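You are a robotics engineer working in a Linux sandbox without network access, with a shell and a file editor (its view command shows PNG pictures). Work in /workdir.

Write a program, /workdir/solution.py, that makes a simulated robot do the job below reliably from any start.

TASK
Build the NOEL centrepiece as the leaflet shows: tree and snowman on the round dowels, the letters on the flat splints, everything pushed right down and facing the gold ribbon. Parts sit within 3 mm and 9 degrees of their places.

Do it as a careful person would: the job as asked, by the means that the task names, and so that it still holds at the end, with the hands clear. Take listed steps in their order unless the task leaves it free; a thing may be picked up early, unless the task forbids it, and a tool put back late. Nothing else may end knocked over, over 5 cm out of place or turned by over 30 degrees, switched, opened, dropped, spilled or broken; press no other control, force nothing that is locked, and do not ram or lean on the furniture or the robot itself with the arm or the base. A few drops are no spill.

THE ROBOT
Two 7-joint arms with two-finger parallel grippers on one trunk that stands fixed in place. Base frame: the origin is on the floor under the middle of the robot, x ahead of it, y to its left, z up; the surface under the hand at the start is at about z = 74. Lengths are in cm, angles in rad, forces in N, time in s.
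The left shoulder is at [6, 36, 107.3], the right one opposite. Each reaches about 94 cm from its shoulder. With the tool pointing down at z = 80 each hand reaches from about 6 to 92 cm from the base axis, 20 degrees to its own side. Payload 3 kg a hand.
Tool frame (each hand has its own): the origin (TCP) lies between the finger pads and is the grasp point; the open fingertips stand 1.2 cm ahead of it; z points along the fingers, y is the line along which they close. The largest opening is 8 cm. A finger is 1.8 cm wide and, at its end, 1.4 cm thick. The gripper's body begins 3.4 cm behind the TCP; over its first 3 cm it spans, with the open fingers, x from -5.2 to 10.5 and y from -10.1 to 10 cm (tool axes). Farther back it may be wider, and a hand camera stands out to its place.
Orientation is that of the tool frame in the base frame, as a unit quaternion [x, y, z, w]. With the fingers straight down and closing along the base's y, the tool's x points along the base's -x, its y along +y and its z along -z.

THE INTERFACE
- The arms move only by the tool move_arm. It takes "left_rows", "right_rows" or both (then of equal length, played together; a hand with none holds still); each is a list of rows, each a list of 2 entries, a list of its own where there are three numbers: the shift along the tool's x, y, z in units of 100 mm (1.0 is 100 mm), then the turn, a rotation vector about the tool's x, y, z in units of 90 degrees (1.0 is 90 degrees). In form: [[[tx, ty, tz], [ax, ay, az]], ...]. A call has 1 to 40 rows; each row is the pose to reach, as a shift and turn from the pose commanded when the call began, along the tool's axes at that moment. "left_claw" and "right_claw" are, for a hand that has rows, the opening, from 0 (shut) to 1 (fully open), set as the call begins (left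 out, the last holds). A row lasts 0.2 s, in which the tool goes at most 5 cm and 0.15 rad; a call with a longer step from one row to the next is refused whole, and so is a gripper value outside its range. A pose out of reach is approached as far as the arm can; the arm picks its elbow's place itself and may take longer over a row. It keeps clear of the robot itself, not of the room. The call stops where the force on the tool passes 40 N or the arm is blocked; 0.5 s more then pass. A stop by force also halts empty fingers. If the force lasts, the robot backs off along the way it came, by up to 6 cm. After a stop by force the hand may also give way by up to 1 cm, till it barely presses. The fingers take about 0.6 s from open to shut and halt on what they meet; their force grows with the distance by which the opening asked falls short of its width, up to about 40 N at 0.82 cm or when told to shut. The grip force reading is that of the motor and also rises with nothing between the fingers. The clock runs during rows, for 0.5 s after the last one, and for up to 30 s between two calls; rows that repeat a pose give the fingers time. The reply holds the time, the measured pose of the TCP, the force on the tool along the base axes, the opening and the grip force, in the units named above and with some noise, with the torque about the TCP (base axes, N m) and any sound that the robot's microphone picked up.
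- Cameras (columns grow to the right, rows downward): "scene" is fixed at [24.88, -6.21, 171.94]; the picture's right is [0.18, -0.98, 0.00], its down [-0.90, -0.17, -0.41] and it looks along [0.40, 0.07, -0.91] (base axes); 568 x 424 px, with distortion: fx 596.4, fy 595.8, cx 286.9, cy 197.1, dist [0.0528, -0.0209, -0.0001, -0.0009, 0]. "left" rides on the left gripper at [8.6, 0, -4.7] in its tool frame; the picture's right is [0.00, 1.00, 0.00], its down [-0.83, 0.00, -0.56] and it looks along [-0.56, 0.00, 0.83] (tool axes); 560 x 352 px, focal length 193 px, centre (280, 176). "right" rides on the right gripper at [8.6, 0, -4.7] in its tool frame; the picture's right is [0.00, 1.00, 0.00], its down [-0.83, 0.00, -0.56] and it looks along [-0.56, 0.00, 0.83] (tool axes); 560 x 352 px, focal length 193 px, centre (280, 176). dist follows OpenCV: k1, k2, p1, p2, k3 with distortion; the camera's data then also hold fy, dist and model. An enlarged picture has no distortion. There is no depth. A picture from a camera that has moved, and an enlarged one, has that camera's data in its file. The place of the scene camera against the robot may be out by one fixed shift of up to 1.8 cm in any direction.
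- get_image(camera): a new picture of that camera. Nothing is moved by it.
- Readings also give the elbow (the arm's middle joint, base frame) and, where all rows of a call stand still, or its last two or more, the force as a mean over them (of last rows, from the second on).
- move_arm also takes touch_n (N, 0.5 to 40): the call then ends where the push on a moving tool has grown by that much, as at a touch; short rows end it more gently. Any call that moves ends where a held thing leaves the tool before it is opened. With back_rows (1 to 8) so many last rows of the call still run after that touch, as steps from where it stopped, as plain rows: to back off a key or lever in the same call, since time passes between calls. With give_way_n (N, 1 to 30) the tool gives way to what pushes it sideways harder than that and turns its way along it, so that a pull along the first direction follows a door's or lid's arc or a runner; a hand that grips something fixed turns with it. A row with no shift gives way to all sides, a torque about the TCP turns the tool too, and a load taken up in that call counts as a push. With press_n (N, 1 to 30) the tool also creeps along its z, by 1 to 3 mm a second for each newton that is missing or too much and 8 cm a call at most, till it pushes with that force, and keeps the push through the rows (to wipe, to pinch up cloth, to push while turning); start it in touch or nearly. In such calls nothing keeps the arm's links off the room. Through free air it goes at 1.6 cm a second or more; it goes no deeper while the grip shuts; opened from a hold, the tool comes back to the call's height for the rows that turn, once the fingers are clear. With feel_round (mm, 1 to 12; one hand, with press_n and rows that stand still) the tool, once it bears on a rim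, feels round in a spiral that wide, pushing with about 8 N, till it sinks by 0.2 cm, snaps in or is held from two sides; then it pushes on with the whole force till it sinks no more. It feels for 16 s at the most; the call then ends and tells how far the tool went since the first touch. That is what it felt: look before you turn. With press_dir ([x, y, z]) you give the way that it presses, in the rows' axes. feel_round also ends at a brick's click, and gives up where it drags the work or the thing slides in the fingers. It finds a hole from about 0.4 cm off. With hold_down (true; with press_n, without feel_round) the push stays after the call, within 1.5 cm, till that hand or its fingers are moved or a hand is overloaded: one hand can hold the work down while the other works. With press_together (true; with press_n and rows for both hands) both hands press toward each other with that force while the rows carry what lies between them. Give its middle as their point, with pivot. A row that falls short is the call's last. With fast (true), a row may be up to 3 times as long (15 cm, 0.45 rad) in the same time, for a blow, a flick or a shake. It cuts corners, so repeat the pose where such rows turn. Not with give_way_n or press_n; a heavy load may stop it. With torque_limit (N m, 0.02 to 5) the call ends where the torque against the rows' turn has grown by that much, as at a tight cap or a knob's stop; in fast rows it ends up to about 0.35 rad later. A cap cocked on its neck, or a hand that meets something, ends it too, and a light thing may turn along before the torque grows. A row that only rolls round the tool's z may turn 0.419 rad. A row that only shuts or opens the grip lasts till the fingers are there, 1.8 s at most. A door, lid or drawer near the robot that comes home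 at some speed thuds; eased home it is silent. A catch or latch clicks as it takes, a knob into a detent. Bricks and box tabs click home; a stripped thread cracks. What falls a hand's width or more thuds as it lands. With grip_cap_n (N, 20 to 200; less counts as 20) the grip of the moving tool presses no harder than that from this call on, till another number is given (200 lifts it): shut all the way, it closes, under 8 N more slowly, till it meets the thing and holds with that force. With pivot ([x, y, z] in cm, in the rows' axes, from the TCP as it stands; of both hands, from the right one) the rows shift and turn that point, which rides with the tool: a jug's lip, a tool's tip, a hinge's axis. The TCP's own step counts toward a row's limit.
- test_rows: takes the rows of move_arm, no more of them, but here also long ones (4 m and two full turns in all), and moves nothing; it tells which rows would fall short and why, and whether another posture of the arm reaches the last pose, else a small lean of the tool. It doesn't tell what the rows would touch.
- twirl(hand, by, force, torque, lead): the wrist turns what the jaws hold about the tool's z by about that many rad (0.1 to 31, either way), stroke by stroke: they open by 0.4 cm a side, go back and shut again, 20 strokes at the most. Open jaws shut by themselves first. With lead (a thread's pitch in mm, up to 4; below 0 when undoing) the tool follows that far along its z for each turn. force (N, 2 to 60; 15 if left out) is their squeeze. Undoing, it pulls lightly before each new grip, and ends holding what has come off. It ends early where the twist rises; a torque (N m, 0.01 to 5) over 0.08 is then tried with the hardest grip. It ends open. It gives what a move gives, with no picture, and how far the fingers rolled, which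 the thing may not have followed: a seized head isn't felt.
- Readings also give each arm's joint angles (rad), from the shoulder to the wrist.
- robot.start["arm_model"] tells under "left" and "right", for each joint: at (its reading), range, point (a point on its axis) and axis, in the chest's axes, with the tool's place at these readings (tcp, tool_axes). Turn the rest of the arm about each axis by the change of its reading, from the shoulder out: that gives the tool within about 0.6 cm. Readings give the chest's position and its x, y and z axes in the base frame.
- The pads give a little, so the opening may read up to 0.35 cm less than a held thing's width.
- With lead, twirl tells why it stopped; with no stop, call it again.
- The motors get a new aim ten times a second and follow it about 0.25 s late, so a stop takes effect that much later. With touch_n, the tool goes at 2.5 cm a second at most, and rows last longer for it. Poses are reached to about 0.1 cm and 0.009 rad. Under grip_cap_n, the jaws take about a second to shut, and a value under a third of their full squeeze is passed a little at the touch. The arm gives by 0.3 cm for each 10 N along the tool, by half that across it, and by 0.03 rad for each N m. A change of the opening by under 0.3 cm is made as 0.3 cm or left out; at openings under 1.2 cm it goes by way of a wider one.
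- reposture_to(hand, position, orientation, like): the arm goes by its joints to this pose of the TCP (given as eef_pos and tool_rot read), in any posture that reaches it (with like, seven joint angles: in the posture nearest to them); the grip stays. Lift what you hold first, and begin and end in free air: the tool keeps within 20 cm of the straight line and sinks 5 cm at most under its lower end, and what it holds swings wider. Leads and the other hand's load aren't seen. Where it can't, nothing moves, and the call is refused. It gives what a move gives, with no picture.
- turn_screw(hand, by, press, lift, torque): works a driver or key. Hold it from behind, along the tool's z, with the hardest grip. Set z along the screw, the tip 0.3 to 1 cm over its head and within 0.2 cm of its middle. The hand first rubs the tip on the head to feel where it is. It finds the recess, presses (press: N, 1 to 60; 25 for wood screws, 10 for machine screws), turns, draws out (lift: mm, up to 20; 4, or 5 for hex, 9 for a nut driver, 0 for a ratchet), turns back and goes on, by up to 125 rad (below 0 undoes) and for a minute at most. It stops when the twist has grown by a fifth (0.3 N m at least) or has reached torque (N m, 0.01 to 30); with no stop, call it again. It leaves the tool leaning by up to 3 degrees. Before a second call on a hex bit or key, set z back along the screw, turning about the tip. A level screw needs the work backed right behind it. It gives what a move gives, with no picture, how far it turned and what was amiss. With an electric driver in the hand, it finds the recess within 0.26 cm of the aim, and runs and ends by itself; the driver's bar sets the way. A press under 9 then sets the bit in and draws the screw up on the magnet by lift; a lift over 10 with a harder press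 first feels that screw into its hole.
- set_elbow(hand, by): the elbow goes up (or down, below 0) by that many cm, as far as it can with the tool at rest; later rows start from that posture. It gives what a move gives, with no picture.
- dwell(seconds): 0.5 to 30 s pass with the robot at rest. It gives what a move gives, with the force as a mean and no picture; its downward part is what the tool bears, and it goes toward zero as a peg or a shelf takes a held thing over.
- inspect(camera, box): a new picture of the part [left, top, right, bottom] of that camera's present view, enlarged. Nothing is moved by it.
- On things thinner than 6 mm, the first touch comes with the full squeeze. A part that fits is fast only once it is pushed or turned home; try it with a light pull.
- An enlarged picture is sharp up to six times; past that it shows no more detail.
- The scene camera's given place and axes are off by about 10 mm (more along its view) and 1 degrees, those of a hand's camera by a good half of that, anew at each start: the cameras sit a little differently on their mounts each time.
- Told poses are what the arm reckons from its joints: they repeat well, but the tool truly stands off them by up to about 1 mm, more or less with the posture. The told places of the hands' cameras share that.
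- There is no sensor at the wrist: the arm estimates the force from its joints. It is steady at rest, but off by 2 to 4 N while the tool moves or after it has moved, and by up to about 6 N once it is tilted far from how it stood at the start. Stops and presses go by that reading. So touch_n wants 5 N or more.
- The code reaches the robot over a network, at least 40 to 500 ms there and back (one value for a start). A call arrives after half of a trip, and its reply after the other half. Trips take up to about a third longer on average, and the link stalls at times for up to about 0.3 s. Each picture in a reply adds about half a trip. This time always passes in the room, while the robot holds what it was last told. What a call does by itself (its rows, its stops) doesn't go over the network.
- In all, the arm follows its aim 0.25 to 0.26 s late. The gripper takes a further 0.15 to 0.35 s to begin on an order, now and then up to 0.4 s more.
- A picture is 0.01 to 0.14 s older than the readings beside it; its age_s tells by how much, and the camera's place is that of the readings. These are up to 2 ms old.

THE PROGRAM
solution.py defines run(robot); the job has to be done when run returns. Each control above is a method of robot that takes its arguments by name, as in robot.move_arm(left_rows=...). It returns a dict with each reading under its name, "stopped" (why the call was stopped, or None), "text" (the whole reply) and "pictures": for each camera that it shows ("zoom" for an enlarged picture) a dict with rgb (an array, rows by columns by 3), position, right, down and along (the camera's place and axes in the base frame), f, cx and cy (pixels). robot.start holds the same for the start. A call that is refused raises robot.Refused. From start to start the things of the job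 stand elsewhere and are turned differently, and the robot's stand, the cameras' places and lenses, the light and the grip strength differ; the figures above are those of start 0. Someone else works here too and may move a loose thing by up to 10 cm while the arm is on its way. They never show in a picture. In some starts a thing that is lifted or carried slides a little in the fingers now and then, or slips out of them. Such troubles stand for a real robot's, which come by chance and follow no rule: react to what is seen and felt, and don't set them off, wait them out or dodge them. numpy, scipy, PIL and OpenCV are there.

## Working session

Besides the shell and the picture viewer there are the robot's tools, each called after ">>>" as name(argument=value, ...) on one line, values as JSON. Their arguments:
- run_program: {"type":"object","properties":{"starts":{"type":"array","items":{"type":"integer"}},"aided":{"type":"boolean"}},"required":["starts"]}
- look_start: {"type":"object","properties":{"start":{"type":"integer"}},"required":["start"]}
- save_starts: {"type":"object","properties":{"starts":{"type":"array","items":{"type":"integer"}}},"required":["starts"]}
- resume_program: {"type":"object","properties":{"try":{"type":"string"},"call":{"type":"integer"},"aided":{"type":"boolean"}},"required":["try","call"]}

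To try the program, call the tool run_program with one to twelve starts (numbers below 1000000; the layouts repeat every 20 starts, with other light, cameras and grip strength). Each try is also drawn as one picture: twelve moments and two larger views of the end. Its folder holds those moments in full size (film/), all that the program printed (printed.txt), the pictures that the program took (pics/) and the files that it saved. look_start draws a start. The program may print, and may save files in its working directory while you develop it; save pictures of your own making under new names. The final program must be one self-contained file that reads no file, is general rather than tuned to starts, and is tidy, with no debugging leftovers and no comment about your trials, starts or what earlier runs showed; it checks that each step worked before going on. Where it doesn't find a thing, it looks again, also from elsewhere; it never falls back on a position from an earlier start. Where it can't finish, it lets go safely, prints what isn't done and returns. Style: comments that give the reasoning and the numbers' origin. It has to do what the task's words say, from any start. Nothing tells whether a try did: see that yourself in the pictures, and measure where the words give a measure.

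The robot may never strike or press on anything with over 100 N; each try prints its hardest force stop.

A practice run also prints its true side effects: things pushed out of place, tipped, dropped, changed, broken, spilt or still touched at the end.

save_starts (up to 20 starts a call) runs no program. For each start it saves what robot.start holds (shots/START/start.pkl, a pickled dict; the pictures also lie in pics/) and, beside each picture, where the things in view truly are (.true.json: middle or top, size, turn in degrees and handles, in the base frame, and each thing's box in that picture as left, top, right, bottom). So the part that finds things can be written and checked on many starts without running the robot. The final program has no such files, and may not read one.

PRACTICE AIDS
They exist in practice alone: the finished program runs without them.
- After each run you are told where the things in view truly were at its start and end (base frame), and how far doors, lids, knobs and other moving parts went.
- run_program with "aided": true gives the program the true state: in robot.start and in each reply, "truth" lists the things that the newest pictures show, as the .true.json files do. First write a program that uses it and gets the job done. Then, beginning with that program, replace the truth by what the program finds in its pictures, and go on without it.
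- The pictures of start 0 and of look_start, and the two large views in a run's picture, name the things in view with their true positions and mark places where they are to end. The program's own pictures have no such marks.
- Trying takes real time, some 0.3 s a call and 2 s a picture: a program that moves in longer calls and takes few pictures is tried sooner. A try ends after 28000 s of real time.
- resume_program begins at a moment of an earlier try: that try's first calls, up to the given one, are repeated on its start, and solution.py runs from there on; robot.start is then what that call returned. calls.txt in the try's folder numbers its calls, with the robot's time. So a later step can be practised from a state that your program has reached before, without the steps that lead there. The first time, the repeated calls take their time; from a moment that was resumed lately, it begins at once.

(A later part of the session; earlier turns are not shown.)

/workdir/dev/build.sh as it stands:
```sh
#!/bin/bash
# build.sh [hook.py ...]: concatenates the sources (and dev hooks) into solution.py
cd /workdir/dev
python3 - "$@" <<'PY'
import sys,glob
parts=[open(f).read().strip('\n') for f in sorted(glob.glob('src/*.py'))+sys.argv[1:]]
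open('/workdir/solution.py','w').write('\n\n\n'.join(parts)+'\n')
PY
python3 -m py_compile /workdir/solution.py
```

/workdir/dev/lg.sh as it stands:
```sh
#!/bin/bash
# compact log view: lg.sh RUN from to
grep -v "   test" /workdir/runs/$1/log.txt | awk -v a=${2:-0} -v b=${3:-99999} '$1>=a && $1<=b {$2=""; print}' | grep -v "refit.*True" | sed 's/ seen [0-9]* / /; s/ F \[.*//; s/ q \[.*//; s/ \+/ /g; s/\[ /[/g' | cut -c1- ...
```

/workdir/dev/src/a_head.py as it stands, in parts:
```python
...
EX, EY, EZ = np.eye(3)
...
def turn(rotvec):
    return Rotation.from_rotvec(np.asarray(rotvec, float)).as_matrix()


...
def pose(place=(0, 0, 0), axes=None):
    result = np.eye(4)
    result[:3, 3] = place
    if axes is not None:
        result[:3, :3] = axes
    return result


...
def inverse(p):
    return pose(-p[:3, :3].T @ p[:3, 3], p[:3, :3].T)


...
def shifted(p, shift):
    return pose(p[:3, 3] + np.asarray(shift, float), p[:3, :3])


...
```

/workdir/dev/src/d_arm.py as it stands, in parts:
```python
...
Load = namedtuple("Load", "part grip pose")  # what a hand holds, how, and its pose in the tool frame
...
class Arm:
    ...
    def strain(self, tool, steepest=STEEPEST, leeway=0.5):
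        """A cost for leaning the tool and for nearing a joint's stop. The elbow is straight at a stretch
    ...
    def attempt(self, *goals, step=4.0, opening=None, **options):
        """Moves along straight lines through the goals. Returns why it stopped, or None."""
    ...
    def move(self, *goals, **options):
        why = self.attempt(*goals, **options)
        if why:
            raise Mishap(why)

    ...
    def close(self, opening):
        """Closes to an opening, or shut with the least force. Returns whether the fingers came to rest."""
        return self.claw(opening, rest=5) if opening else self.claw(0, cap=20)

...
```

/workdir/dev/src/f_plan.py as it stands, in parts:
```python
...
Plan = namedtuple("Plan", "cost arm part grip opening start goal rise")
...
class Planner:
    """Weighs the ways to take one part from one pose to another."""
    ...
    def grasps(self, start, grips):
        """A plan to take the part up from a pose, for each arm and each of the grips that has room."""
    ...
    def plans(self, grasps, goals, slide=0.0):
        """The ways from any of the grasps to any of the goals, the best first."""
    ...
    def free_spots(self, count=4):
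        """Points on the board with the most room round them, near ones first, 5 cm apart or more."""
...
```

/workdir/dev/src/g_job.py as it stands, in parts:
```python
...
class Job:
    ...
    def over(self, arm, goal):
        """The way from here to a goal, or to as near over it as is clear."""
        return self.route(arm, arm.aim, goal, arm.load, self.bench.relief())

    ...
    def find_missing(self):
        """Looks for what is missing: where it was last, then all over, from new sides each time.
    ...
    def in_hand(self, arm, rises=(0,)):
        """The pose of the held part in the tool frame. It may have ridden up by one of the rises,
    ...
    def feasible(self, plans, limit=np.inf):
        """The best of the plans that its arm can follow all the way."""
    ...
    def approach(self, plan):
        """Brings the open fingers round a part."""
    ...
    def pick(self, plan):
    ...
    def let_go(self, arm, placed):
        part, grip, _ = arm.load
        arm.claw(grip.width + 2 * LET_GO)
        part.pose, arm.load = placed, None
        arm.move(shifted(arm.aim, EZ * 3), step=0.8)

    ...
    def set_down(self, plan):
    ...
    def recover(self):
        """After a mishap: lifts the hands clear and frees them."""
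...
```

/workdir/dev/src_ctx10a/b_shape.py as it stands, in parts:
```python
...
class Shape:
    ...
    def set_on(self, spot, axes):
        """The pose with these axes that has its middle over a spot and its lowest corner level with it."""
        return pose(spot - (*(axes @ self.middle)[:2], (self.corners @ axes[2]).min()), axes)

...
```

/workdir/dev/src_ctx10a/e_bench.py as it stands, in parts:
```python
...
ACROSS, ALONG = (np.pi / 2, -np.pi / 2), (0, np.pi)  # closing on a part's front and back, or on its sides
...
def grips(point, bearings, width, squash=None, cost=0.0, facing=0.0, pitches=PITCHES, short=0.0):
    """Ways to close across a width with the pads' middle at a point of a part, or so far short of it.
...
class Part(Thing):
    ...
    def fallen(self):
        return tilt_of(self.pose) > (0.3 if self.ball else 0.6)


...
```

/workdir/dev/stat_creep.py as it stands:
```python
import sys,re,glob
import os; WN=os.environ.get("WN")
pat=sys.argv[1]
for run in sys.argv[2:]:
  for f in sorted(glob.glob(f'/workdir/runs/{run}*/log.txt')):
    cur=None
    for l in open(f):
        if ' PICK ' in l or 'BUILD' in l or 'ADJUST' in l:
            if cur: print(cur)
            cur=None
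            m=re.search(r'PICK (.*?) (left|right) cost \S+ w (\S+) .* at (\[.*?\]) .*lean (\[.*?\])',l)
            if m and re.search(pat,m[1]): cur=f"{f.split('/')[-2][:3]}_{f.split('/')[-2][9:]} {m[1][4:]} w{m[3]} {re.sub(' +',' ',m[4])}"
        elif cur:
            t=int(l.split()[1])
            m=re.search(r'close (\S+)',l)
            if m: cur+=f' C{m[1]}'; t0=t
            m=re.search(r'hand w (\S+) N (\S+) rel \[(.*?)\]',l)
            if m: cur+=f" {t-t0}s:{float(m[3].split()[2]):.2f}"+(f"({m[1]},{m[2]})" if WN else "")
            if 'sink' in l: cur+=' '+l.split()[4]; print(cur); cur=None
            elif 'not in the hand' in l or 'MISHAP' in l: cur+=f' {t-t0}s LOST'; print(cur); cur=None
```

```bash
cd /workdir/dev; cat > hook_exp2.py <<'E'
# ---- dev hook: creep of letters in the light grip
def build(self):
    b=self.bench; n=int(os.getcwd().split('start')[-1])
    part=b.parts[(14,17,16)[n%3]]; self.find_missing()
    P=Planner(b,self.arms,part); spot=P.free_spots()[0]
    plan=self.feasible(P.plans(P.grasps(part.pose,part.grips),[part.shape.set_on(spot,np.eye(3))]))
    self.pick(plan); self.set_down(plan); arm=plan.arm
    y={14:0,17:1.4,16:0}[b.parts.index(part)]
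    out=open('exp.txt','w')
    confs=[(5.3,[1.75]),(5.3,[1.9]),(5.3,[1.85]),(5.3,[1.8]),(5.3,[1.68]),(4.6,[1.75]),(4.6,[1.85]),(5.3,[1.4,1.75]),(5.3,[1.5,1.85]),(5.3,[1.4]),(5.3,[1.55]),(4.6,[1.9])]
    for z,shuts in confs*2:
        try:
            self.find_missing()
            if part.fallen(): print('fallen',file=out,flush=True); break
            g=min(grips((0,y,z),ACROSS,2.0,2-shuts[0],pitches=[0]),key=lambda g:arm.strain(part.pose@g.tool))
            plan=Plan(0,arm,part,g,3.4,part.pose,part.pose,0); self.approach(plan); stood=part.pose
            for s in shuts: arm.close(s)
            arm.load=Load(part,g,inverse(arm.measured)@stood); base=arm.aim; t0=ST['t']
            def note():
                h=self.in_hand(arm); return ' %.2f(%.2f,%.0f)'%(((h@g.tool)@pose(EZ*.3))[2,3]-.3,arm.width,arm.squeeze)
            txt='%s z%.1f %s'%(part.name[4:],z,shuts)+note()
            try:
                up=shifted(base,EZ*2); arm.move(up,step=.5); txt+=note()
                for k in range(4):
                    arm.move(*[shifted(up,v) for v in ((2,0,0),(-2,0,0),(0,0,0),(0,2,0),(0,-2,0),(0,0,0),(0,0,4),(0,0,0))],step=2)
                    arm.move(up@pose(axes=turn(EZ*.4)),up); txt+=note()
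                txt+=' %.0fs'%(ST['t']-t0)
                arm.attempt(stood@inverse(self.in_hand(arm)),step=.3,touch_n=8)
            except Mishap as e: txt+=' LOST'
            print(txt,file=out,flush=True)
            self.let_go(arm,stood); arm.move(*self.over(arm,arm.aim))
        except Mishap as e: print('mishap',e,file=out,flush=True); self.recover()
    return False
Job.build=build
E
./build.sh hook_log.py hook_exp2.py
```

```text
(no output)
```

>>> run_program(starts=[42,43,44,45])

```text
start 42: the program ran to its end; ended at 1334 s after 981 calls; force stops 1, the hardest at 40 N; side effects: none; picture: runs/047_start42/film.png
truly, at the start (base frame, cm): round bamboo dowel middle [59.1, 18.9, 80.4], turned -90.0 degrees; round bamboo dowel middle [59.1, 15.0, 80.4], turned -90.0 degrees; largest green tree tier middle [50.8, 9.0, 75.9], turned -90.0 degrees; large green tree tier middle [50.8, 17.0, 75.9], turned -90.0 degrees; small green tree tier middle [34.0, 22.7, 75.9], turned -115.0 degrees; smallest green tree tier middle [42.8, 8.8, 75.9], turned -90.0 degrees; gold tree star middle [59.2, 7.0, 77.1], turned -90.0 degrees; snowman body middle [57.5, -28.0, 77.1], turned -166.0 degrees; snowman head middle [44.6, -39.7, 76.6], turned -12.0 degrees; black snowman hat middle [61.9, -39.1, 75.9], turned 73.0 degrees; red letter n middle [52.6, -44.1, 78.0], turned 139.0 degrees; red letter o middle [43.1, -33.2, 78.0], turned -147.0 degrees; red letter e middle [35.9, -44.2, 78.0], turned -106.0 degrees; red letter l middle [53.8, -34.3, 78.0], turned -16.0 degrees; white foam plinth middle [45.8, -10.0, 76.3], turned -90.0 degrees; centrepiece work board middle [48.8, -10.0, 75.6], turned -90.0 degrees
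truly, at the end (base frame, cm): round bamboo dowel middle [59.1, 18.9, 80.4], turned -90.0 degrees; round bamboo dowel middle [59.1, 15.0, 80.4], turned -90.0 degrees; largest green tree tier middle [50.8, 9.0, 75.9], turned -90.0 degrees; large green tree tier middle [50.8, 17.0, 75.9], turned -90.0 degrees; small green tree tier middle [34.0, 22.7, 75.9], turned -115.0 degrees; smallest green tree tier middle [42.8, 8.8, 75.9], turned -90.0 degrees; gold tree star middle [59.2, 7.0, 77.1], turned -90.0 degrees; snowman body middle [57.5, -28.0, 77.1], turned -166.0 degrees; snowman head middle [44.6, -39.7, 76.6], turned -12.0 degrees; black snowman hat middle [61.9, -39.1, 75.9], turned 73.0 degrees; red letter n middle [53.2, -45.2, 78.0], turned -90.0 degrees; red letter o middle [43.1, -33.2, 78.0], turned -147.0 degrees; red letter e middle [35.9, -44.2, 78.0], turned -106.0 degrees; red letter l middle [53.8, -34.3, 78.0], turned -16.0 degrees
Not done: the tree's dowel, the snowman's dowel, the largest tier, the large tier, the small tier, the smallest tier, the star, the body, the head, the hat, the O's splint, the N's splint, the E's splint, the L's splint, the N, the L, the O, the E

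start 43: the program ran to its end; ended at 1579 s after 977 calls; force stops 0; side effects: none; picture: runs/047_start43/film.png
truly, at the start (base frame, cm): round bamboo dowel middle [74.1, 33.9, 80.4], turned -90.0 degrees; round bamboo dowel middle [74.3, 30.1, 80.4], turned -90.0 degrees; largest green tree tier middle [65.8, 24.0, 75.9], turned -90.0 degrees; large green tree tier middle [77.1, 40.0, 75.9], turned 179.0 degrees; small green tree tier middle [49.9, 31.8, 75.9], turned 159.0 degrees; smallest green tree tier middle [57.5, 25.7, 75.9], turned -25.0 degrees; gold tree star middle [74.2, 22.0, 77.1], turned -90.0 degrees; snowman body middle [75.4, -7.6, 77.1], turned 138.0 degrees; snowman head middle [56.0, -22.4, 76.6], turned 146.0 degrees; black snowman hat middle [70.5, -27.1, 75.9], turned -113.0 degrees; red letter n middle [64.8, -24.4, 78.0], turned -90.0 degrees; red letter o middle [56.3, -15.4, 78.0], turned -90.0 degrees; red letter e middle [58.9, -31.8, 78.0], turned -113.0 degrees; red letter l middle [62.9, -18.6, 78.0], turned 155.0 degrees; white foam plinth middle [60.8, 5.0, 76.3], turned -90.0 degrees; centrepiece work board middle [63.8, 5.0, 75.6], turned -90.0 degrees
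truly, at the end (base frame, cm): round bamboo dowel middle [74.1, 33.9, 80.4], turned -90.0 degrees; round bamboo dowel middle [74.3, 30.1, 80.4], turned -90.0 degrees; largest green tree tier middle [65.8, 24.0, 75.9], turned -90.0 degrees; large green tree tier middle [77.1, 40.0, 75.9], turned 179.0 degrees; small green tree tier middle [49.9, 31.8, 75.9], turned 159.0 degrees; smallest green tree tier middle [57.5, 25.7, 75.9], turned -25.0 degrees; gold tree star middle [74.2, 22.0, 77.1], turned -90.0 degrees; snowman body middle [75.4, -7.6, 77.1], turned 138.0 degrees; snowman head middle [56.0, -22.4, 76.6], turned 146.0 degrees; black snowman hat middle [70.5, -27.1, 75.9], turned -113.0 degrees; red letter n middle [64.8, -24.4, 78.0], turned -90.0 degrees; red letter o middle [56.3, -15.4, 78.0], turned -90.0 degrees; red letter e middle [72.5, -17.5, 78.0], turned -101.0 degrees; red letter l middle [62.9, -18.6, 78.0], turned 155.0 degrees
Not done: the tree's dowel, the snowman's dowel, the largest tier, the large tier, the small tier, the smallest tier, the star, the body, the head, the hat, the O's splint, the N's splint, the E's splint, the L's splint, the N, the L, the O, the E

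start 44: the program ran to its end; ended at 1548 s after 953 calls; force stops 1, the hardest at 40 N; side effects: none; picture: runs/047_start44/film.png
truly, at the start (base frame, cm): round bamboo dowel middle [59.1, 18.9, 80.4], turned -90.0 degrees; round bamboo dowel middle [59.1, 15.0, 80.4], turned -90.0 degrees; largest green tree tier middle [50.8, 9.0, 75.9], turned -90.0 degrees; large green tree tier middle [34.9, 27.8, 75.9], turned 79.0 degrees; small green tree tier middle [33.3, -0.6, 75.7], turned -169.0 degrees; smallest green tree tier middle [42.8, 8.8, 75.9], turned -90.0 degrees; gold tree star middle [62.3, 13.7, 77.1], turned 97.0 degrees; snowman body middle [68.3, -35.5, 76.2], turned -165.0 degrees; snowman head middle [54.7, -34.7, 76.6], turned -124.0 degrees; black snowman hat middle [60.2, -46.2, 75.9], turned 101.0 degrees; red letter n middle [49.2, -43.6, 78.0], turned 164.0 degrees; red letter o middle [43.5, -29.1, 78.0], turned -63.0 degrees; red letter e middle [35.9, -46.1, 78.0], turned 28.0 degrees; red letter l middle [50.8, -27.9, 78.0], turned 93.0 degrees; centrepiece leaflet middle [78.0, -5.6, 87.3], turned -92.0 degrees; centrepiece work board middle [48.8, -10.0, 75.6], turned -90.0 degrees
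truly, at the end (base frame, cm): round bamboo dowel middle [59.1, 18.9, 80.4], turned -90.0 degrees; round bamboo dowel middle [59.1, 15.0, 80.4], turned -90.0 degrees; largest green tree tier middle [50.8, 9.0, 75.9], turned -90.0 degrees; large green tree tier middle [34.9, 27.8, 75.9], turned 79.0 degrees; small green tree tier middle [33.3, -0.6, 75.7], turned -169.0 degrees; smallest green tree tier middle [42.8, 8.8, 75.9], turned -90.0 degrees; gold tree star middle [62.3, 13.7, 77.1], turned 97.0 degrees; snowman body middle [68.3, -35.5, 76.2], turned -165.0 degrees; snowman head middle [54.7, -34.7, 76.6], turned -124.0 degrees; black snowman hat middle [60.2, -46.2, 75.9], turned 101.0 degrees; red letter n middle [49.2, -43.6, 78.0], turned 164.0 degrees; red letter o middle [43.1, -30.3, 78.0], turned -93.0 degrees; red letter e middle [35.9, -46.1, 78.0], turned 28.0 degrees; red letter l middle [50.8, -27.9, 78.0], turned 93.0 degrees
Not done: the tree's dowel, the snowman's dowel, the largest tier, the large tier, the small tier, the smallest tier, the star, the body, the head, the hat, the O's splint, the N's splint, the E's splint, the L's splint, the N, the L, the O, the E

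start 45: the program ran to its end; ended at 1462 s after 942 calls; force stops 0; side effects: none; picture: runs/047_start45/film.png
truly, at the start (base frame, cm): round bamboo dowel middle [54.1, 28.9, 80.4], turned -90.0 degrees; round bamboo dowel middle [54.1, 25.0, 80.4], turned -90.0 degrees; flat bamboo splint middle [34.3, 31.8, 76.5], turned -90.0 degrees; flat bamboo splint middle [34.3, 29.2, 76.5], turned -90.0 degrees; flat bamboo splint middle [34.3, 26.6, 76.5], turned -90.0 degrees; flat bamboo splint middle [34.3, 24.0, 76.5], turned -90.0 degrees; largest green tree tier middle [45.8, 19.0, 75.9], turned -90.0 degrees; large green tree tier middle [55.8, 39.1, 75.6], turned -83.0 degrees; small green tree tier middle [36.5, 38.5, 75.8], turned -12.0 degrees; smallest green tree tier middle [37.5, 20.4, 75.9], turned 84.0 degrees; gold tree star middle [54.2, 17.0, 77.1], turned -90.0 degrees; snowman body middle [54.0, -11.1, 77.1], turned 20.0 degrees; snowman head middle [53.9, -35.3, 76.6], turned 39.0 degrees; black snowman hat middle [45.7, -35.3, 75.9], turned -113.0 degrees; red letter n middle [44.8, -29.3, 78.0], turned -90.0 degrees; red letter o middle [36.3, -20.3, 78.0], turned -90.0 degrees
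truly, at the end (base frame, cm): round bamboo dowel middle [54.1, 28.9, 80.4], turned -90.0 degrees; round bamboo dowel middle [54.1, 25.0, 80.4], turned -90.0 degrees; flat bamboo splint middle [34.3, 31.8, 76.5], turned -90.0 degrees; flat bamboo splint middle [34.3, 29.2, 76.5], turned -90.0 degrees; flat bamboo splint middle [34.3, 26.6, 76.5], turned -90.0 degrees; flat bamboo splint middle [34.3, 24.0, 76.5], turned -90.0 degrees; largest green tree tier middle [45.8, 19.0, 75.9], turned -90.0 degrees; large green tree tier middle [55.8, 39.1, 75.6], turned -83.0 degrees; small green tree tier middle [36.5, 38.5, 75.8], turned -12.0 degrees; smallest green tree tier middle [37.5, 20.4, 75.9], turned 84.0 degrees; gold tree star middle [54.2, 17.0, 77.1], turned -90.0 degrees; snowman body middle [54.0, -11.1, 77.1], turned 20.0 degrees; snowman head middle [53.9, -35.3, 76.6], turned 39.0 degrees; black snowman hat middle [45.7, -35.3, 75.9], turned -113.0 degrees; red letter n middle [50.5, -25.8, 78.0], turned -90.0 degrees; red letter o middle [36.3, -20.3, 78.0], turned -90.0 degrees
Not done: the tree's dowel, the snowman's dowel, the largest tier, the large tier, the small tier, the smallest tier, the star, the body, the head, the hat, the O's splint, the N's splint, the E's splint, the L's splint, the N, the L, the O, the E
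```

```bash
cd /workdir/runs; for s in 42 43 44 45; do sort -s -k2,3 047_start$s/exp.txt; echo; done
```

```text
mishap something has been moved
N z4.6 [1.75] 0.05(1.85,2) 0.11(1.83,2) 0.26(1.85,2) 0.46(1.83,2) 0.59(1.83,2) 0.75(1.83,2) 25s
N z4.6 [1.75] 0.06(1.83,2) 0.10(1.85,2) 0.29(1.83,2) 0.57(1.80,2) 0.75(1.80,1) 0.84(1.83,2) 26s
N z4.6 [1.85] 0.08(1.76,3) 0.13(1.76,2) 0.38(1.76,3) 0.76(1.76,2) 2.01(1.87,1) 2.03(1.87,1) 27s
N z4.6 [1.85] 0.07(1.74,2) 0.11(1.72,2) 0.29(1.72,2) 0.45(1.72,3) 0.70(1.72,2) 0.90(1.78,5) 26s
N z4.6 [1.9] 0.11(1.76,2) 0.12(1.76,2) 0.34(1.78,3) 0.62(1.76,2) 0.78(1.76,2) 1.73(1.83,5) 25s
N z4.6 [1.9] 0.08(1.78,4) 0.15(1.76,3) 0.34(1.78,3) 0.55(1.74,2) 0.71(1.76,2) 2.05(1.91,1) 26s
N z5.3 [1.4, 1.75] 0.08(1.74,2) 0.12(1.87,6) 0.24(1.80,5) 0.37(1.87,6) 0.46(1.98,9) 0.50(1.98,9) 26s
N z5.3 [1.4, 1.75] 0.06(1.80,3) 0.10(1.76,2) 0.17(1.96,8) 0.24(1.98,9) 0.40(1.98,9) 0.55(1.76,2) 29s
N z5.3 [1.4] 0.12(1.52,4) 0.16(1.54,4) 0.70(1.50,5) 0.73(1.43,3) 0.73(1.43,3) 0.74(1.43,3) 28s
N z5.3 [1.4] 0.08(1.52,3) 0.17(1.54,6) 0.33(1.56,7) 0.56(1.61,8) 0.69(1.63,8) 0.89(1.43,4) 26s
N z5.3 [1.5, 1.85] -0.00(1.89,2) 0.06(1.87,2) 0.12(2.00,5) 0.13(2.00,5) 0.14(2.00,5) 0.14(2.00,5) 25s
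N z5.3 [1.5, 1.85] 0.14(2.00,5) 0.13(2.00,5) 0.14(2.00,5) 0.14(2.00,4) 0.14(2.00,6) 0.15(2.00,6) 26s
N z5.3 [1.55] 0.02(1.63,3) 0.05(1.63,2) 0.16(1.72,6) 0.47(1.65,7) 0.64(1.54,2) 0.66(1.54,2) 28s
N z5.3 [1.55] 0.01(1.63,3) 0.03(1.63,3) 0.13(1.74,6) 0.30(1.78,7) LOST
N z5.3 [1.68] 0.03(1.65,3) 0.06(1.65,2) 0.21(1.85,7) 0.42(1.72,3) 0.61(1.76,5) 0.70(1.65,2) 26s
N z5.3 [1.68] 0.07(1.67,2) 0.10(1.72,3) LOST
N z5.3 [1.75] 0.07(1.74,2) 0.11(1.74,2) 0.21(1.98,8) 0.23(1.91,7) 0.36(1.89,7) 0.42(1.98,9) 25s
N z5.3 [1.75] 0.01(1.76,2) 0.06(1.74,2) 0.21(1.80,4) 0.26(1.98,9) 0.35(1.83,4) 0.56(1.87,5) 25s
N z5.3 [1.85] 0.12(2.00,4) 0.11(2.00,4) 0.12(2.00,4) 0.14(2.00,4) 0.15(2.00,4) 0.16(2.00,4) 25s
N z5.3 [1.8] 0.09(1.85,1) 0.08(1.87,2) 0.15(1.98,9) 0.17(1.98,8) 0.18(1.98,9) 0.18(1.98,9) 26s
N z5.3 [1.8] 0.03(1.74,2) 0.04(1.76,2) 0.11(1.76,3) 0.23(1.98,8) 0.28(1.98,9) 0.30(1.98,8) 25s
N z5.3 [1.9] 0.09(1.96,2) 0.09(1.96,2) 0.11(2.00,3) 0.13(2.00,3) 0.14(2.00,3) 0.16(2.00,3) 26s
N z5.3 [1.9] 0.08(1.78,2) 0.09(1.76,2) LOST

mishap something has been moved
E z4.6 [1.75] -0.00(1.72,2) 0.05(1.72,2) 0.30(1.72,2) 0.61(1.68,2) 0.78(1.72,2) 0.99(1.95,8) 30s
E z4.6 [1.75] 0.08(1.83,3) 0.15(1.83,2) 0.42(1.79,2) 0.62(1.79,1) 0.78(1.79,1) 0.88(1.83,2) 29s
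E z4.6 [1.85] 0.05(1.76,2) 0.10(1.76,2) 0.35(1.76,2) 0.55(1.76,3) 0.85(1.76,2) LOST
E z4.6 [1.85] 0.06(1.91,2) 0.06(1.91,2) 0.32(1.87,1) 0.58(1.87,2) 0.78(1.87,2) 0.89(1.99,4) 30s
E z4.6 [1.9] 0.06(1.95,2) 0.09(1.91,2) 0.25(1.91,2) 0.48(1.91,1) 0.68(1.95,1) 0.86(1.99,3) 29s
E z4.6 [1.9] 0.09(1.91,2) 0.08(1.91,2) 0.29(1.91,1) 0.53(1.91,1) 0.78(1.91,2) 0.88(1.99,3) 29s
E z5.3 [1.4, 1.75] -0.04(1.79,2) 0.01(1.79,2) 0.22(1.83,5) 0.31(1.76,3) 0.50(1.76,2) 0.94(1.76,3) 34s
E z5.3 [1.4, 1.75] 0.05(1.76,2) 0.04(1.72,2) 0.14(1.72,2) 0.35(1.83,5) 0.60(1.79,4) 0.87(1.76,3) 33s
E z5.3 [1.4] 0.04(1.52,3) 0.04(1.52,2) 0.09(1.48,3) 0.14(1.52,3) 0.14(1.52,3) 0.14(1.52,3) 29s
E z5.3 [1.4] 0.11(1.52,3) 0.11(1.52,2) 0.16(1.52,3) 0.16(1.52,2) 0.18(1.52,3) 0.38(1.44,3) 29s
E z5.3 [1.5, 1.85] 0.09(1.91,2) 0.08(1.91,2) 0.15(1.99,4) 0.15(1.99,4) 0.15(1.99,4) 0.15(1.99,4) 29s
E z5.3 [1.5, 1.85] 0.12(1.87,2) 0.15(1.95,4) 0.19(1.99,5) 0.20(1.99,5) 0.20(1.99,5) 0.20(1.99,5) 31s
E z5.3 [1.55] 0.06(1.64,2) 0.10(1.64,2) 0.36(1.56,3) 0.40(1.52,3) 0.40(1.52,3) 0.43(1.60,4) 31s
E z5.3 [1.55] 0.10(1.64,3) 0.11(1.64,2) 0.37(1.64,5) 0.66(1.68,5) 0.96(1.60,3) 1.21(1.56,2) 34s
E z5.3 [1.68] 0.06(1.76,2) 0.07(1.76,2) 0.33(1.68,2) 0.64(1.76,6) 0.91(1.72,3) 1.04(1.64,2) 34s
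E z5.3 [1.75] -0.03(1.83,2) -0.00(1.79,1) 0.11(1.79,1) 0.43(1.83,5) 0.64(1.87,6) 1.12(1.79,3) 36s
E z5.3 [1.75] 0.07(1.76,3) 0.10(1.76,2) 0.37(1.87,5) 0.68(1.83,6) 0.97(1.79,4) 1.15(1.72,2) 35s
E z5.3 [1.85] 0.01(1.91,2) 0.01(1.91,2) 0.14(1.99,4) 0.14(1.99,4) 0.14(1.99,5) 0.14(1.99,4) 29s
E z5.3 [1.85] 0.09(1.79,2) 0.13(1.76,2) 1.14(1.72,2) 1.33(1.68,2) 1.37(1.68,2) 1.37(1.68,2) 30s
E z5.3 [1.8] 0.05(1.87,2) 0.04(1.87,2) LOST
E z5.3 [1.8] 0.02(1.87,2) 0.05(1.83,2) 0.26(1.91,4) LOST
E z5.3 [1.9] 0.00(1.76,2) 0.03(1.76,3) 0.14(1.79,2) 0.40(1.79,2) 0.63(1.87,5) 0.84(1.83,4) 29s
E z5.3 [1.9] 0.03(1.76,2) 0.07(1.76,1) LOST

mishap something has been moved
O z4.6 [1.75] 0.09(1.69,2) 0.12(1.71,2) 0.29(1.69,2) 0.46(1.73,3) 0.66(1.73,3) 2.04(1.77,1) 31s
O z4.6 [1.75] 0.08(1.71,2) 0.14(1.73,2) 0.28(1.71,2) 0.43(1.69,2) 0.58(1.73,3) 0.75(1.73,3) 30s
O z4.6 [1.85] 0.10(1.76,2) 0.18(1.73,2) 0.30(1.76,3) 0.42(1.77,2) 0.60(1.77,3) 0.75(1.77,3) 29s
O z4.6 [1.85] -0.01(1.91,2) -0.00(1.91,2) 0.18(1.91,2) 0.35(1.91,2) 0.50(1.91,1) 0.64(1.91,2) 29s
O z4.6 [1.9] 0.07(1.93,2) 0.15(1.92,2) 0.27(1.93,1) 0.42(1.93,2) 0.55(1.93,2) 0.69(1.93,2) 29s
O z4.6 [1.9] 0.07(1.91,1) 0.11(1.89,1) 0.27(1.91,2) 0.43(1.91,2) 0.60(1.91,2) 0.75(1.91,2) 30s
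O z5.3 [1.4, 1.75] 0.03(1.80,3) 0.05(1.78,2) 0.15(1.88,5) 0.16(1.98,8) 0.30(1.88,5) 0.52(1.88,6) 30s
O z5.3 [1.4, 1.75] 0.02(1.78,3) 0.07(1.76,2) 0.16(1.99,8) 0.20(1.96,8) 0.30(1.84,4) 0.41(1.93,7) 31s
O z5.3 [1.4] 0.01(1.53,4) 0.05(1.51,4) 0.23(1.47,5) 0.49(1.54,7) LOST
O z5.3 [1.4] 0.01(1.53,4) 0.04(1.53,4) 0.20(1.48,5) 0.49(1.50,6) 0.72(1.43,4) 0.74(1.43,4) 30s
O z5.3 [1.5, 1.85] 0.12(1.99,5) 0.12(1.99,6) 0.14(1.99,5) 0.15(1.99,5) 0.16(1.99,5) 0.16(1.99,5) 29s
O z5.3 [1.5, 1.85] -0.07(1.91,3) -0.04(1.91,2) 0.11(1.95,4) 0.11(1.99,5) 0.12(1.99,4) 0.13(1.99,5) 31s
O z5.3 [1.55] 0.03(1.60,2) 0.05(1.63,3) 0.27(1.68,5) 0.42(1.69,6) 0.68(1.63,5) 0.99(1.60,3) 30s
O z5.3 [1.55] 0.10(1.60,2) 0.11(1.69,5) 0.25(1.69,7) 0.49(1.66,6) 0.78(1.56,3) 0.78(1.54,2) 31s
O z5.3 [1.68] 0.09(1.73,1) 0.10(1.76,3) 0.18(1.86,8) 0.37(1.81,7) 0.58(1.71,4) 0.73(1.69,4) 31s
O z5.3 [1.75] -0.00(1.84,2) 0.03(1.81,2) LOST
O z5.3 [1.75] -0.02(1.80,2) 0.01(1.81,3) 0.24(1.88,7) 0.43(1.78,4) 0.63(1.80,4) 0.97(1.78,3) 42s
O z5.3 [1.85] 0.01(1.76,3) 0.07(1.73,2) LOST
O z5.3 [1.85] 0.03(1.76,3) 0.10(1.76,3) LOST
O z5.3 [1.8] 0.04(1.74,3) 0.08(1.73,3) LOST
O z5.3 [1.8] 0.09(1.73,2) 0.10(1.78,4) LOST
O z5.3 [1.9] -0.00(1.93,2) 0.06(1.91,1) 0.11(1.99,4) 0.11(1.99,5) 0.12(1.99,4) 0.12(1.99,4) 29s
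O z5.3 [1.9] 0.11(1.99,4) 0.11(1.99,4) 0.11(1.99,5) 0.12(1.99,4) 0.12(1.99,4) 0.16(1.93,2) 29s

mishap something has been moved
mishap something has been moved
N z4.6 [1.75] 0.07(1.78,2) 0.13(1.78,2) 0.43(1.79,2) 0.70(1.79,3) 0.96(1.87,6) 1.17(1.93,8) 30s
N z4.6 [1.75] -0.01(1.64,4) 0.02(1.61,3) 0.15(1.62,3) 0.29(1.61,3) 0.50(1.59,2) 0.64(1.61,3) 28s
N z4.6 [1.85] 0.08(1.91,2) 0.11(1.89,2) 0.32(1.91,2) 0.55(1.90,2) 0.85(1.90,2) 0.96(1.99,6) 28s
N z4.6 [1.85] 0.07(1.88,3) 0.13(1.86,2) 0.32(1.85,2) 0.59(1.87,3) 0.84(1.86,2) 0.96(1.99,7) 29s
N z4.6 [1.9] -0.01(1.96,3) 0.05(1.94,2) 0.25(1.94,2) 0.45(1.95,2) 0.69(1.93,2) 0.96(1.97,2) 28s
N z4.6 [1.9] -0.04(1.93,2) -0.04(1.93,2) 0.10(1.93,2) 0.24(1.93,2) 0.44(1.91,1) 0.64(1.91,2) 29s
N z5.3 [1.4, 1.75] 0.07(1.78,2) 0.11(1.78,2) 0.24(1.81,3) LOST
N z5.3 [1.4, 1.75] 0.08(1.77,2) 0.11(1.76,2) 0.29(1.88,6) 0.45(1.94,9) 0.60(1.91,8) LOST
N z5.3 [1.4] 0.05(1.34,5) 0.05(1.34,5) 0.08(1.36,6) 0.07(1.34,5) 0.10(1.34,5) 0.14(1.35,5) 28s
N z5.3 [1.4] -0.01(1.50,4) 0.01(1.50,4) 0.10(1.52,4) 0.19(1.52,4) 0.39(1.51,6) 0.64(1.52,6) 28s
N z5.3 [1.55] 0.08(1.61,3) 0.12(1.59,3) 0.32(1.76,8) 0.71(1.59,2) 0.85(1.64,3) 0.98(1.59,2) 28s
N z5.3 [1.55] 0.05(1.58,2) 0.07(1.58,2) 0.18(1.59,3) 0.44(1.73,9) 0.62(1.59,3) 0.60(1.58,2) 28s
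N z5.3 [1.68] 0.05(1.73,2) 0.08(1.71,3) 0.18(1.76,4) 0.31(1.84,8) 0.51(1.71,2) 0.79(1.73,2) 29s
N z5.3 [1.68] 0.09(1.71,2) 0.11(1.71,2) 0.29(1.80,6) 0.56(1.77,6) 1.01(1.71,3) 1.31(1.71,3) 33s
N z5.3 [1.75] 0.04(1.80,2) 0.11(1.79,2) 0.25(1.93,7) 0.39(1.81,3) 0.48(1.91,7) 0.58(1.89,5) 28s
N z5.3 [1.75] 0.07(1.65,2) 0.10(1.67,4) LOST
N z5.3 [1.85] 0.03(1.69,3) 0.03(1.69,2) 0.17(1.71,3) 0.38(1.79,7) 0.63(1.75,6) 0.91(1.75,6) 28s
N z5.3 [1.85] 0.05(1.88,2) 0.09(1.86,2) 0.20(1.99,7) 0.21(1.99,8) 0.22(1.99,8) 0.22(1.99,8) 30s
N z5.3 [1.8] 0.07(1.71,2) 0.06(1.72,2) 0.24(1.73,3) LOST
N z5.3 [1.8] 0.08(1.84,2) 0.12(1.84,2) 0.33(1.98,7) 0.34(1.99,8) 0.35(1.99,7) 0.37(1.99,8) 28s
N z5.3 [1.9] 0.06(1.90,2) 0.10(1.89,2) 0.18(1.99,6) 0.19(1.99,6) 0.18(1.99,6) 0.19(1.99,6) 29s
N z5.3 [1.9] 0.16(1.74,2) LOST
```

```bash
cd /workdir/dev
WN=1 python3 stat_creep.py 'body|head' 046 | cut -c5-230 | sed 's/\[.*\]//'; WN=1 python3 stat_creep.py 'large|small ' 046 | cut -c5-230 | sed 's/\[0. 0. //'
```

```text
41 body w5.0  C4.00 0s:0.05(4.07,1.8) C4.15 0s:0.06(4.16,1.3) 3s:0.04(4.16,1.5) 10s:0.03(4.16,1.7) 12s:0.03(4.16,1.9) 16s:-0.08(4.18,2.3) True
41 head w3.9  C2.90 0s:0.09(2.99,1.9) C3.05 0s:0.10(3.06,2.2) 4s:0.11(3.08,2.2) 13s:0.11(3.06,2.2) 15s:0.12(3.06,2.2) 20s:0.10(3.06,2.4) True
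42 body w5.0  C4.00 0s:-0.00(4.0,2.1) 5s:0.01(4.0,1.7) 15s:0.09(4.09,3.3) 17s:0.31(4.07,3.1) 22s:0.32(4.07,3.5) True
42 head w3.9  C2.90 0s:0.05(2.9,6.3) 4s:0.17(2.77,2.8) 13s:0.20(2.77,2.1) 15s:0.17(2.77,2.3) 19s:0.06(2.79,3.2) True
43 body w5.0  C4.00 0s:0.08(4.06,0.9) C4.15 0s:0.11(4.17,0.9) 5s:0.09(4.17,1.4) 23s:0.13(4.17,1.4) 26s:0.12(4.17,1.2) 32s:0.12(4.17,1.2) True
43 head w3.9  C2.90 0s:0.03(3.0,2.7) C3.05 0s:0.03(3.08,2.2) 4s:0.03(3.08,1.8) 18s:0.03(3.08,2.3) 20s:0.02(3.08,2.2) 26s:-0.14(3.08,2.1) True
44 body w5.0  C4.00 0s:-0.01(4.0,1.3) 5s:-0.01(4.0,1.0) 16s:-0.03(4.0,1.7) 20s:-0.04(4.0,1.8) 26s:-0.19(4.06,3.2) True
44 head w3.9  C2.90 0s:0.06(2.94,2.2) 5s:0.20(2.92,3.6) 17s:0.46(2.86,2.1) 19s:0.45(2.86,2.4) 25s:0.31(2.92,4.3) True
45 body w5.0  C4.00 0s:0.07(4.05,1.9) 4s:0.07(4.05,2.0) 16s:0.07(4.05,2.1) 19s:0.07(4.05,2.0) 24s:0.01(4.07,2.9) True
45 head w3.9  C2.90 0s:0.06(3.02,5.8) C3.05 0s:0.07(3.16,5.8) C3.20 0s:0.07(3.27,4.2) C3.35 0s:0.08(3.42,4.7) C3.50 0s:0.09(3.63,3.9) 4s:0.11(3.64,4.8) 17s:1.01(3.43,1.0) 22s:1.03(3.43,0.8) 28s:1.02(3.44,1.1) True
46 body w5.0  C4.00 0s:0.00(4.07,1.8) C4.15 0s:0.02(4.23,0.9) C4.30 1s:0.00(4.36,1.3) C4.45 0s:-0.01(4.5,0.9) 5s:0.02(4.5,0.8) 14s:0.13(4.48,0.8) 17s:0.04(4.52,0.9) 23s:0.09(4.54,1.5) True
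46 head w3.9  C2.90 0s:-0.02(3.04,2.6) C3.05 0s:-0.01(3.11,1.4) C3.20 0s:0.02(3.31,3.3) C3.35 0s:0.01(3.51,3.7) C3.50 0s:-0.02(3.65,2.7) 4s:-0.00(3.65,2.6) 17s:0.07(3.65,2.7) 19s:0.07(3.65,2.9) 24s:0.01(3.65,3.0) 
47 body w5.0  C4.00 0s:0.09(4.14,3.6) C4.15 0s:0.13(4.26,2.6) C4.30 0s:0.14(4.42,3.6) C4.45 0s:0.14(4.56,4.0) C4.60 0s:0.14(4.68,2.6) 3s:0.14(4.68,2.9) 11s:0.12(4.68,2.8) 14s:0.12(4.68,2.8) 19s:0.06(4.68,2.3) True
47 head w3.9  C2.90 0s:0.10(2.91,2.6) 4s:0.09(2.91,3.0) 11s:0.09(2.91,3.0) 13s:0.09(2.91,2.9) 18s:0.02(2.91,2.5) True
48 body w5.0  C4.00 0s:0.04(4.1,1.6) C4.15 0s:0.08(4.13,1.3) 4s:0.06(4.13,1.7) 12s:0.06(4.13,1.1) 14s:-0.02(4.13,1.4) 20s:-0.24(4.17,1.1) True
48 head w3.9  C2.90 0s:0.02(3.0,2.8) C3.05 0s:0.03(3.08,2.2) 4s:-0.03(3.08,2.2) 16s:-0.05(3.08,1.9) 19s:-0.02(3.08,2.0) 24s:-0.20(3.08,2.1) True
41 largest tier w5.6 1.2] C4.80 0s:0.04(4.86,2.9) C4.92 0s:0.07(4.97,2.7) 4s:0.07(4.97,3.0) 10s:0.08(4.97,2.4) 12s:0.07(4.97,2.6) 17s:0.07(4.97,2.5) True
41 large tier w4.6 1.4] C3.80 0s:0.03(3.87,2.7) C3.92 0s:0.03(3.98,2.9) C4.04 0s:0.05(4.05,3.0) 3s:0.06(4.05,2.8) 8s:0.05(4.05,2.1)
41 large tier w4.6 1.2] C3.80 0s:-0.02(3.76,2.7) 3s:-0.02(3.76,2.7) 11s:-0.01(3.76,2.5) 13s:-0.01(3.76,2.4) 17s:-0.07(3.94,6.6) True
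41 small tier w3.6 1.2] C2.95 0s:-0.02(3.06,2.8) C3.05 0s:0.04(3.15,2.0) C3.15 0s:0.06(3.23,2.5) C3.24 0s:-0.02(3.28,1.7) 3s:-0.02(3.28,1.4) 11s:-0.00(3.28,0.9) 13s:-0.01(3.28,1.4) 18s:-0.00(3.28,1.7) True
42 largest tier w5.6 1.2] C4.80 0s:0.05(4.88,2.3) C4.92 0s:0.07(4.95,2.3) 3s:0.08(4.95,2.1) 11s:0.09(4.95,2.6) 13s:0.09(4.95,2.2) 18s:0.08(4.95,2.3) True
42 large tier w4.6 1.2] C3.80 0s:0.01(3.87,3.5) C3.92 0s:0.08(3.96,3.2) 3s:0.09(3.96,3.1) 11s:0.09(3.96,2.8) 14s:0.09(3.96,2.7) 18s:0.08(3.96,2.6) True
42 small tier w3.6 1.2] 44s LOST
42 small tier w3.6 1.2] C2.95 0s:0.04(3.06,3.3) C3.05 0s:0.05(3.15,3.3) C3.15 0s:0.06(3.23,1.8) C3.24 0s:0.07(3.3,2.3) 4s:0.07(3.3,2.0) 12s:0.08(3.3,1.7) 14s:0.08(3.3,1.5) 19s:0.07(3.3,2.1) True
43 largest tier w5.6 1.2] C4.80 0s:0.03(4.88,1.9) C4.92 0s:-0.02(4.99,2.8) C5.04 0s:0.06(5.11,1.9) C5.16 0s:0.10(5.19,1.1) 4s:0.10(5.19,0.9) 15s:0.11(5.19,1.2) 17s:0.11(5.19,0.8) 23s:0.11(5.19,1.1) True
43 large tier w4.6 1.2] C3.80 0s:-0.01(3.86,3.1) C3.92 0s:0.00(3.98,2.3) C4.04 0s:0.02(4.1,2.1) C4.16 0s:0.04(4.17,1.4) 4s:0.04(4.17,1.2) 15s:0.05(4.17,0.7) 18s:0.05(4.17,1.5) 24s:0.04(4.17,0.9) True
43 small tier w3.6 1.2] C2.95 0s:0.01(2.81,5.2) 4s:0.01(2.81,4.7) 15s:0.02(2.81,4.9) 18s:0.02(2.81,4.6) 24s:-0.00(2.81,3.7) True
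44 largest tier w5.6 1.2] C4.80 0s:0.02(4.88,2.7) C4.92 0s:0.05(4.92,3.1) 4s:0.06(4.92,2.2) 15s:0.07(4.92,2.8) 18s:0.07(4.92,2.2) 24s:0.06(4.92,2.7) True
44 large tier w4.6 1.2] 55s LOST
44 large tier w4.6 1.2] C3.80 0s:0.04(3.83,3.6) 4s:0.04(3.83,3.5) 19s:0.04(3.83,3.2) 21s:0.04(3.83,2.8) 28s:-0.23(3.83,2.5) True
44 small tier w3.6 1.2] C2.95 0s:-0.25(2.94,2.9) 4s:-0.28(2.94,3.6) 18s:-0.27(2.94,4.1) 20s:-0.27(2.94,3.3) 26s:-0.41(2.92,3.0) True
45 largest tier w5.6 1.2] C4.80 0s:-0.06(4.86,2.6) C4.92 0s:0.04(4.96,2.7) 4s:0.05(4.96,1.9) 14s:0.06(4.96,1.8) 17s:0.06(4.96,2.4) 23s:0.04(4.96,2.4) True
45 large tier w4.6 1.4] C3.80 0s:-0.10(3.85,1.8) C3.92 0s:-0.06(3.94,2.0) 4s:-0.06(3.94,1.6) 17s:0.14(3.94,1.8) 19s:0.13(3.94,1.3) 25s:0.06(3.95,1.8) True
45 small tier w3.6 1.4] C2.95 0s:-0.17(3.02,2.9) C3.05 0s:-0.24(3.08,2.4) 4s:-0.24(3.08,2.4) 17s:-0.21(3.08,2.3) 20s:-0.23(3.08,2.2) 26s:-0.36(3.07,2.2) True
46 largest tier w5.6 1.2] C4.80 0s:0.07(4.9,2.8) C4.92 0s:0.03(5.0,2.0) C5.04 0s:0.07(5.09,2.2) 3s:0.08(5.09,1.5) 11s:0.09(5.09,1.8) 13s:0.09(5.09,2.0) 18s:0.09(5.09,1.7) True
46 large tier w4.6 1.2] C3.80 0s:-0.01(3.91,2.0) C3.92 0s:0.04(3.98,0.7) C4.04 0s:0.02(4.1,0.8) C4.16 0s:0.06(4.12,1.1) 4s:0.07(4.12,2.0) 12s:0.07(4.12,1.1) 14s:0.07(4.12,1.0) 19s:0.07(4.12,0.9) True
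46 small tier w3.6 1.2] C2.95 0s:-0.05(3.06,3.3) C3.05 0s:0.01(3.19,2.2) C3.15 0s:0.04(3.22,2.0) C3.24 0s:0.06(3.29,1.6) 4s:0.06(3.29,1.3) 13s:0.17(3.28,1.0) 15s:0.16(3.28,1.1) 21s:0.16(3.28,1.3) True
47 largest tier w5.6 1.2] -240s LOST
47 largest tier w5.6 1.2] C4.80 0s:0.01(4.76,2.0) 3s:0.01(4.76,2.2) 11s:0.02(4.76,1.7) 13s:0.02(4.76,1.3) 18s:-0.05(4.82,3.0) True
47 large tier w4.6 1.2] C3.80 0s:-0.01(3.89,2.2) C3.92 0s:0.02(3.98,1.7) C4.04 0s:0.03(4.03,1.2) 3s:0.03(4.03,1.4) 11s:0.04(4.03,0.9) 13s:0.04(4.03,1.4) 17s:0.04(4.03,0.9) True
47 small tier w3.6 1.4] C2.95 0s:0.01(3.02,3.7) C3.05 0s:0.02(3.14,3.1) C3.15 0s:0.05(3.22,2.3) C3.24 0s:0.06(3.3,1.6) 3s:0.06(3.3,2.1) 14s:0.06(3.3,1.4) 16s:0.06(3.3,1.8) 21s:0.06(3.3,2.0) True
48 largest tier w5.6 1.2] C4.80 0s:-0.05(4.84,2.4) 3s:-0.04(4.84,3.0) 11s:-0.04(4.84,2.9) 13s:-0.04(4.84,2.3) 18s:-0.13(4.84,2.4) True
48 large tier w4.6 1.4] C3.80 0s:-0.19(3.9,1.8) C3.92 0s:0.02(3.98,1.6) C4.04 0s:0.05(4.1,1.8) C4.16 0s:0.12(4.17,0.9) 3s:0.12(4.17,1.2) 15s:0.12(4.17,0.8) 17s:0.12(4.17,1.3) 21s:0.11(4.17,1.0) True
48 small tier w3.6 1.2] C2.95 0s:-0.08(3.08,3.2) C3.05 0s:-0.02(3.08,2.5) 4s:-0.01(3.08,3.0) 13s:0.06(3.04,2.2) 15s:0.06(3.04,1.9) 19s:0.04(3.04,1.7) True
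```

```bash
cd /workdir/dev; ./lg.sh 046_start44 965 1060 | head -40; echo; ./lg.sh 046_start46 1290 1560 | head -60
```

```text
969 hand w 1.73 N 0.1 n 0 z 97.16
969 MISHAP in_hand it is not in the hand
969 MISHAP insert it is not in the hand
969 MISHAP step it is not in the hand
1005 find: missing [] found [('the N', [43.7, -7.4, 80.1], 90)] cpu 8
1019 study the N (array([43.7, -7.4, 80.3]), 'up', array([-0.46, -0.89, 0. ]), 'yaw -27') [141] sc 0.96 d [-0.03 -0.01 0.18] r [0.1 -0.1 0.2] n5
1019 DRAG the N [43.67 -7.39 80.27]
1025 play the arm fell short miss 2.62 0.004 trim [0.06 -0.01 -0.07]
1026 dragged to [46.56 -9.53 84.48]
1050 find: missing [] found [('the N', [43.7, -7.3, 80.2], 90)] cpu 8

1291 hand w 1.75 N 2.4 rel [-0.02 0.01 0.33] [-0.1 -0.4 0.1] [202] sc 0.96 n 1 z 94.92
1295 hand w 1.76 N 0.1 n 0 z 85.87
1295 MISHAP in_hand it is not in the hand
1295 MISHAP insert it is not in the hand
1295 MISHAP step it is not in the hand
1329 find: missing [] found [('the E', [48.1, -9.0, 78.6], 90)] cpu 14
1343 study the E (array([48.1, -9. , 78.6]), 'up', array([-0.94, 0.35, -0. ]), 'yaw 160') [204] sc 0.97 d [-0.01 -0.01 0.04] r [-0.1 0.1 0.1] n5
1343 DRAG the E [48.08 -9.01 78.61]
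1346 untwist right [-0.12 -0.63 -0.29 2.26 -0.17 1.49 -0.34]
1353 dragged to [48.03 -9.98 83.07]
1379 find: missing [] found [('the E', [48.2, -9.2, 78.6], 90)] cpu 14
1391 study the E (array([48.2, -9.2, 78.6]), 'up', array([-0.93, 0.36, 0. ]), 'yaw 159') [207] sc 0.96 d [-0. -0. 0.] r [-0. -0. 0.] n5
1391 DRAG the E [48.17 -9.2 78.61]
1394 untwist right [-0.12 -0.63 -0.28 2.26 -0.17 1.5 -0.34]
1401 dragged to [47.7 -8.68 83.1 ]
1427 find: missing [] found [('the E', [48.0, -9.5, 78.6], 90)] cpu 14
1463 find: missing [] found [('the E', [48.1, -9.5, 78.6], 90)] cpu 17
1463 study the E (array([48.1, -9.5, 78.6]), 'up', array([-0.93, 0.36, 0. ]), 'yaw 159')
1463 DRAG the E [48.05 -9.49 78.59]
1466 untwist right [-0.12 -0.63 -0.28 2.26 -0.17 1.5 -0.34]
1473 dragged to [48.02 -9.93 83.11]
1499 find: missing [] found [('the E', [48.1, -9.8, 78.6], 90)] cpu 15
1535 find: missing [] found [('the E', [48.1, -9.8, 78.6], 90)] cpu 18
1535 study the E (array([48.1, -9.8, 78.6]), 'up', array([-0.94, 0.35, 0. ]), 'yaw 160')
1535 DRAG the E [48.1 -9.8 78.59]
1542 dragged to [47.58 -10.86 83.19]
```

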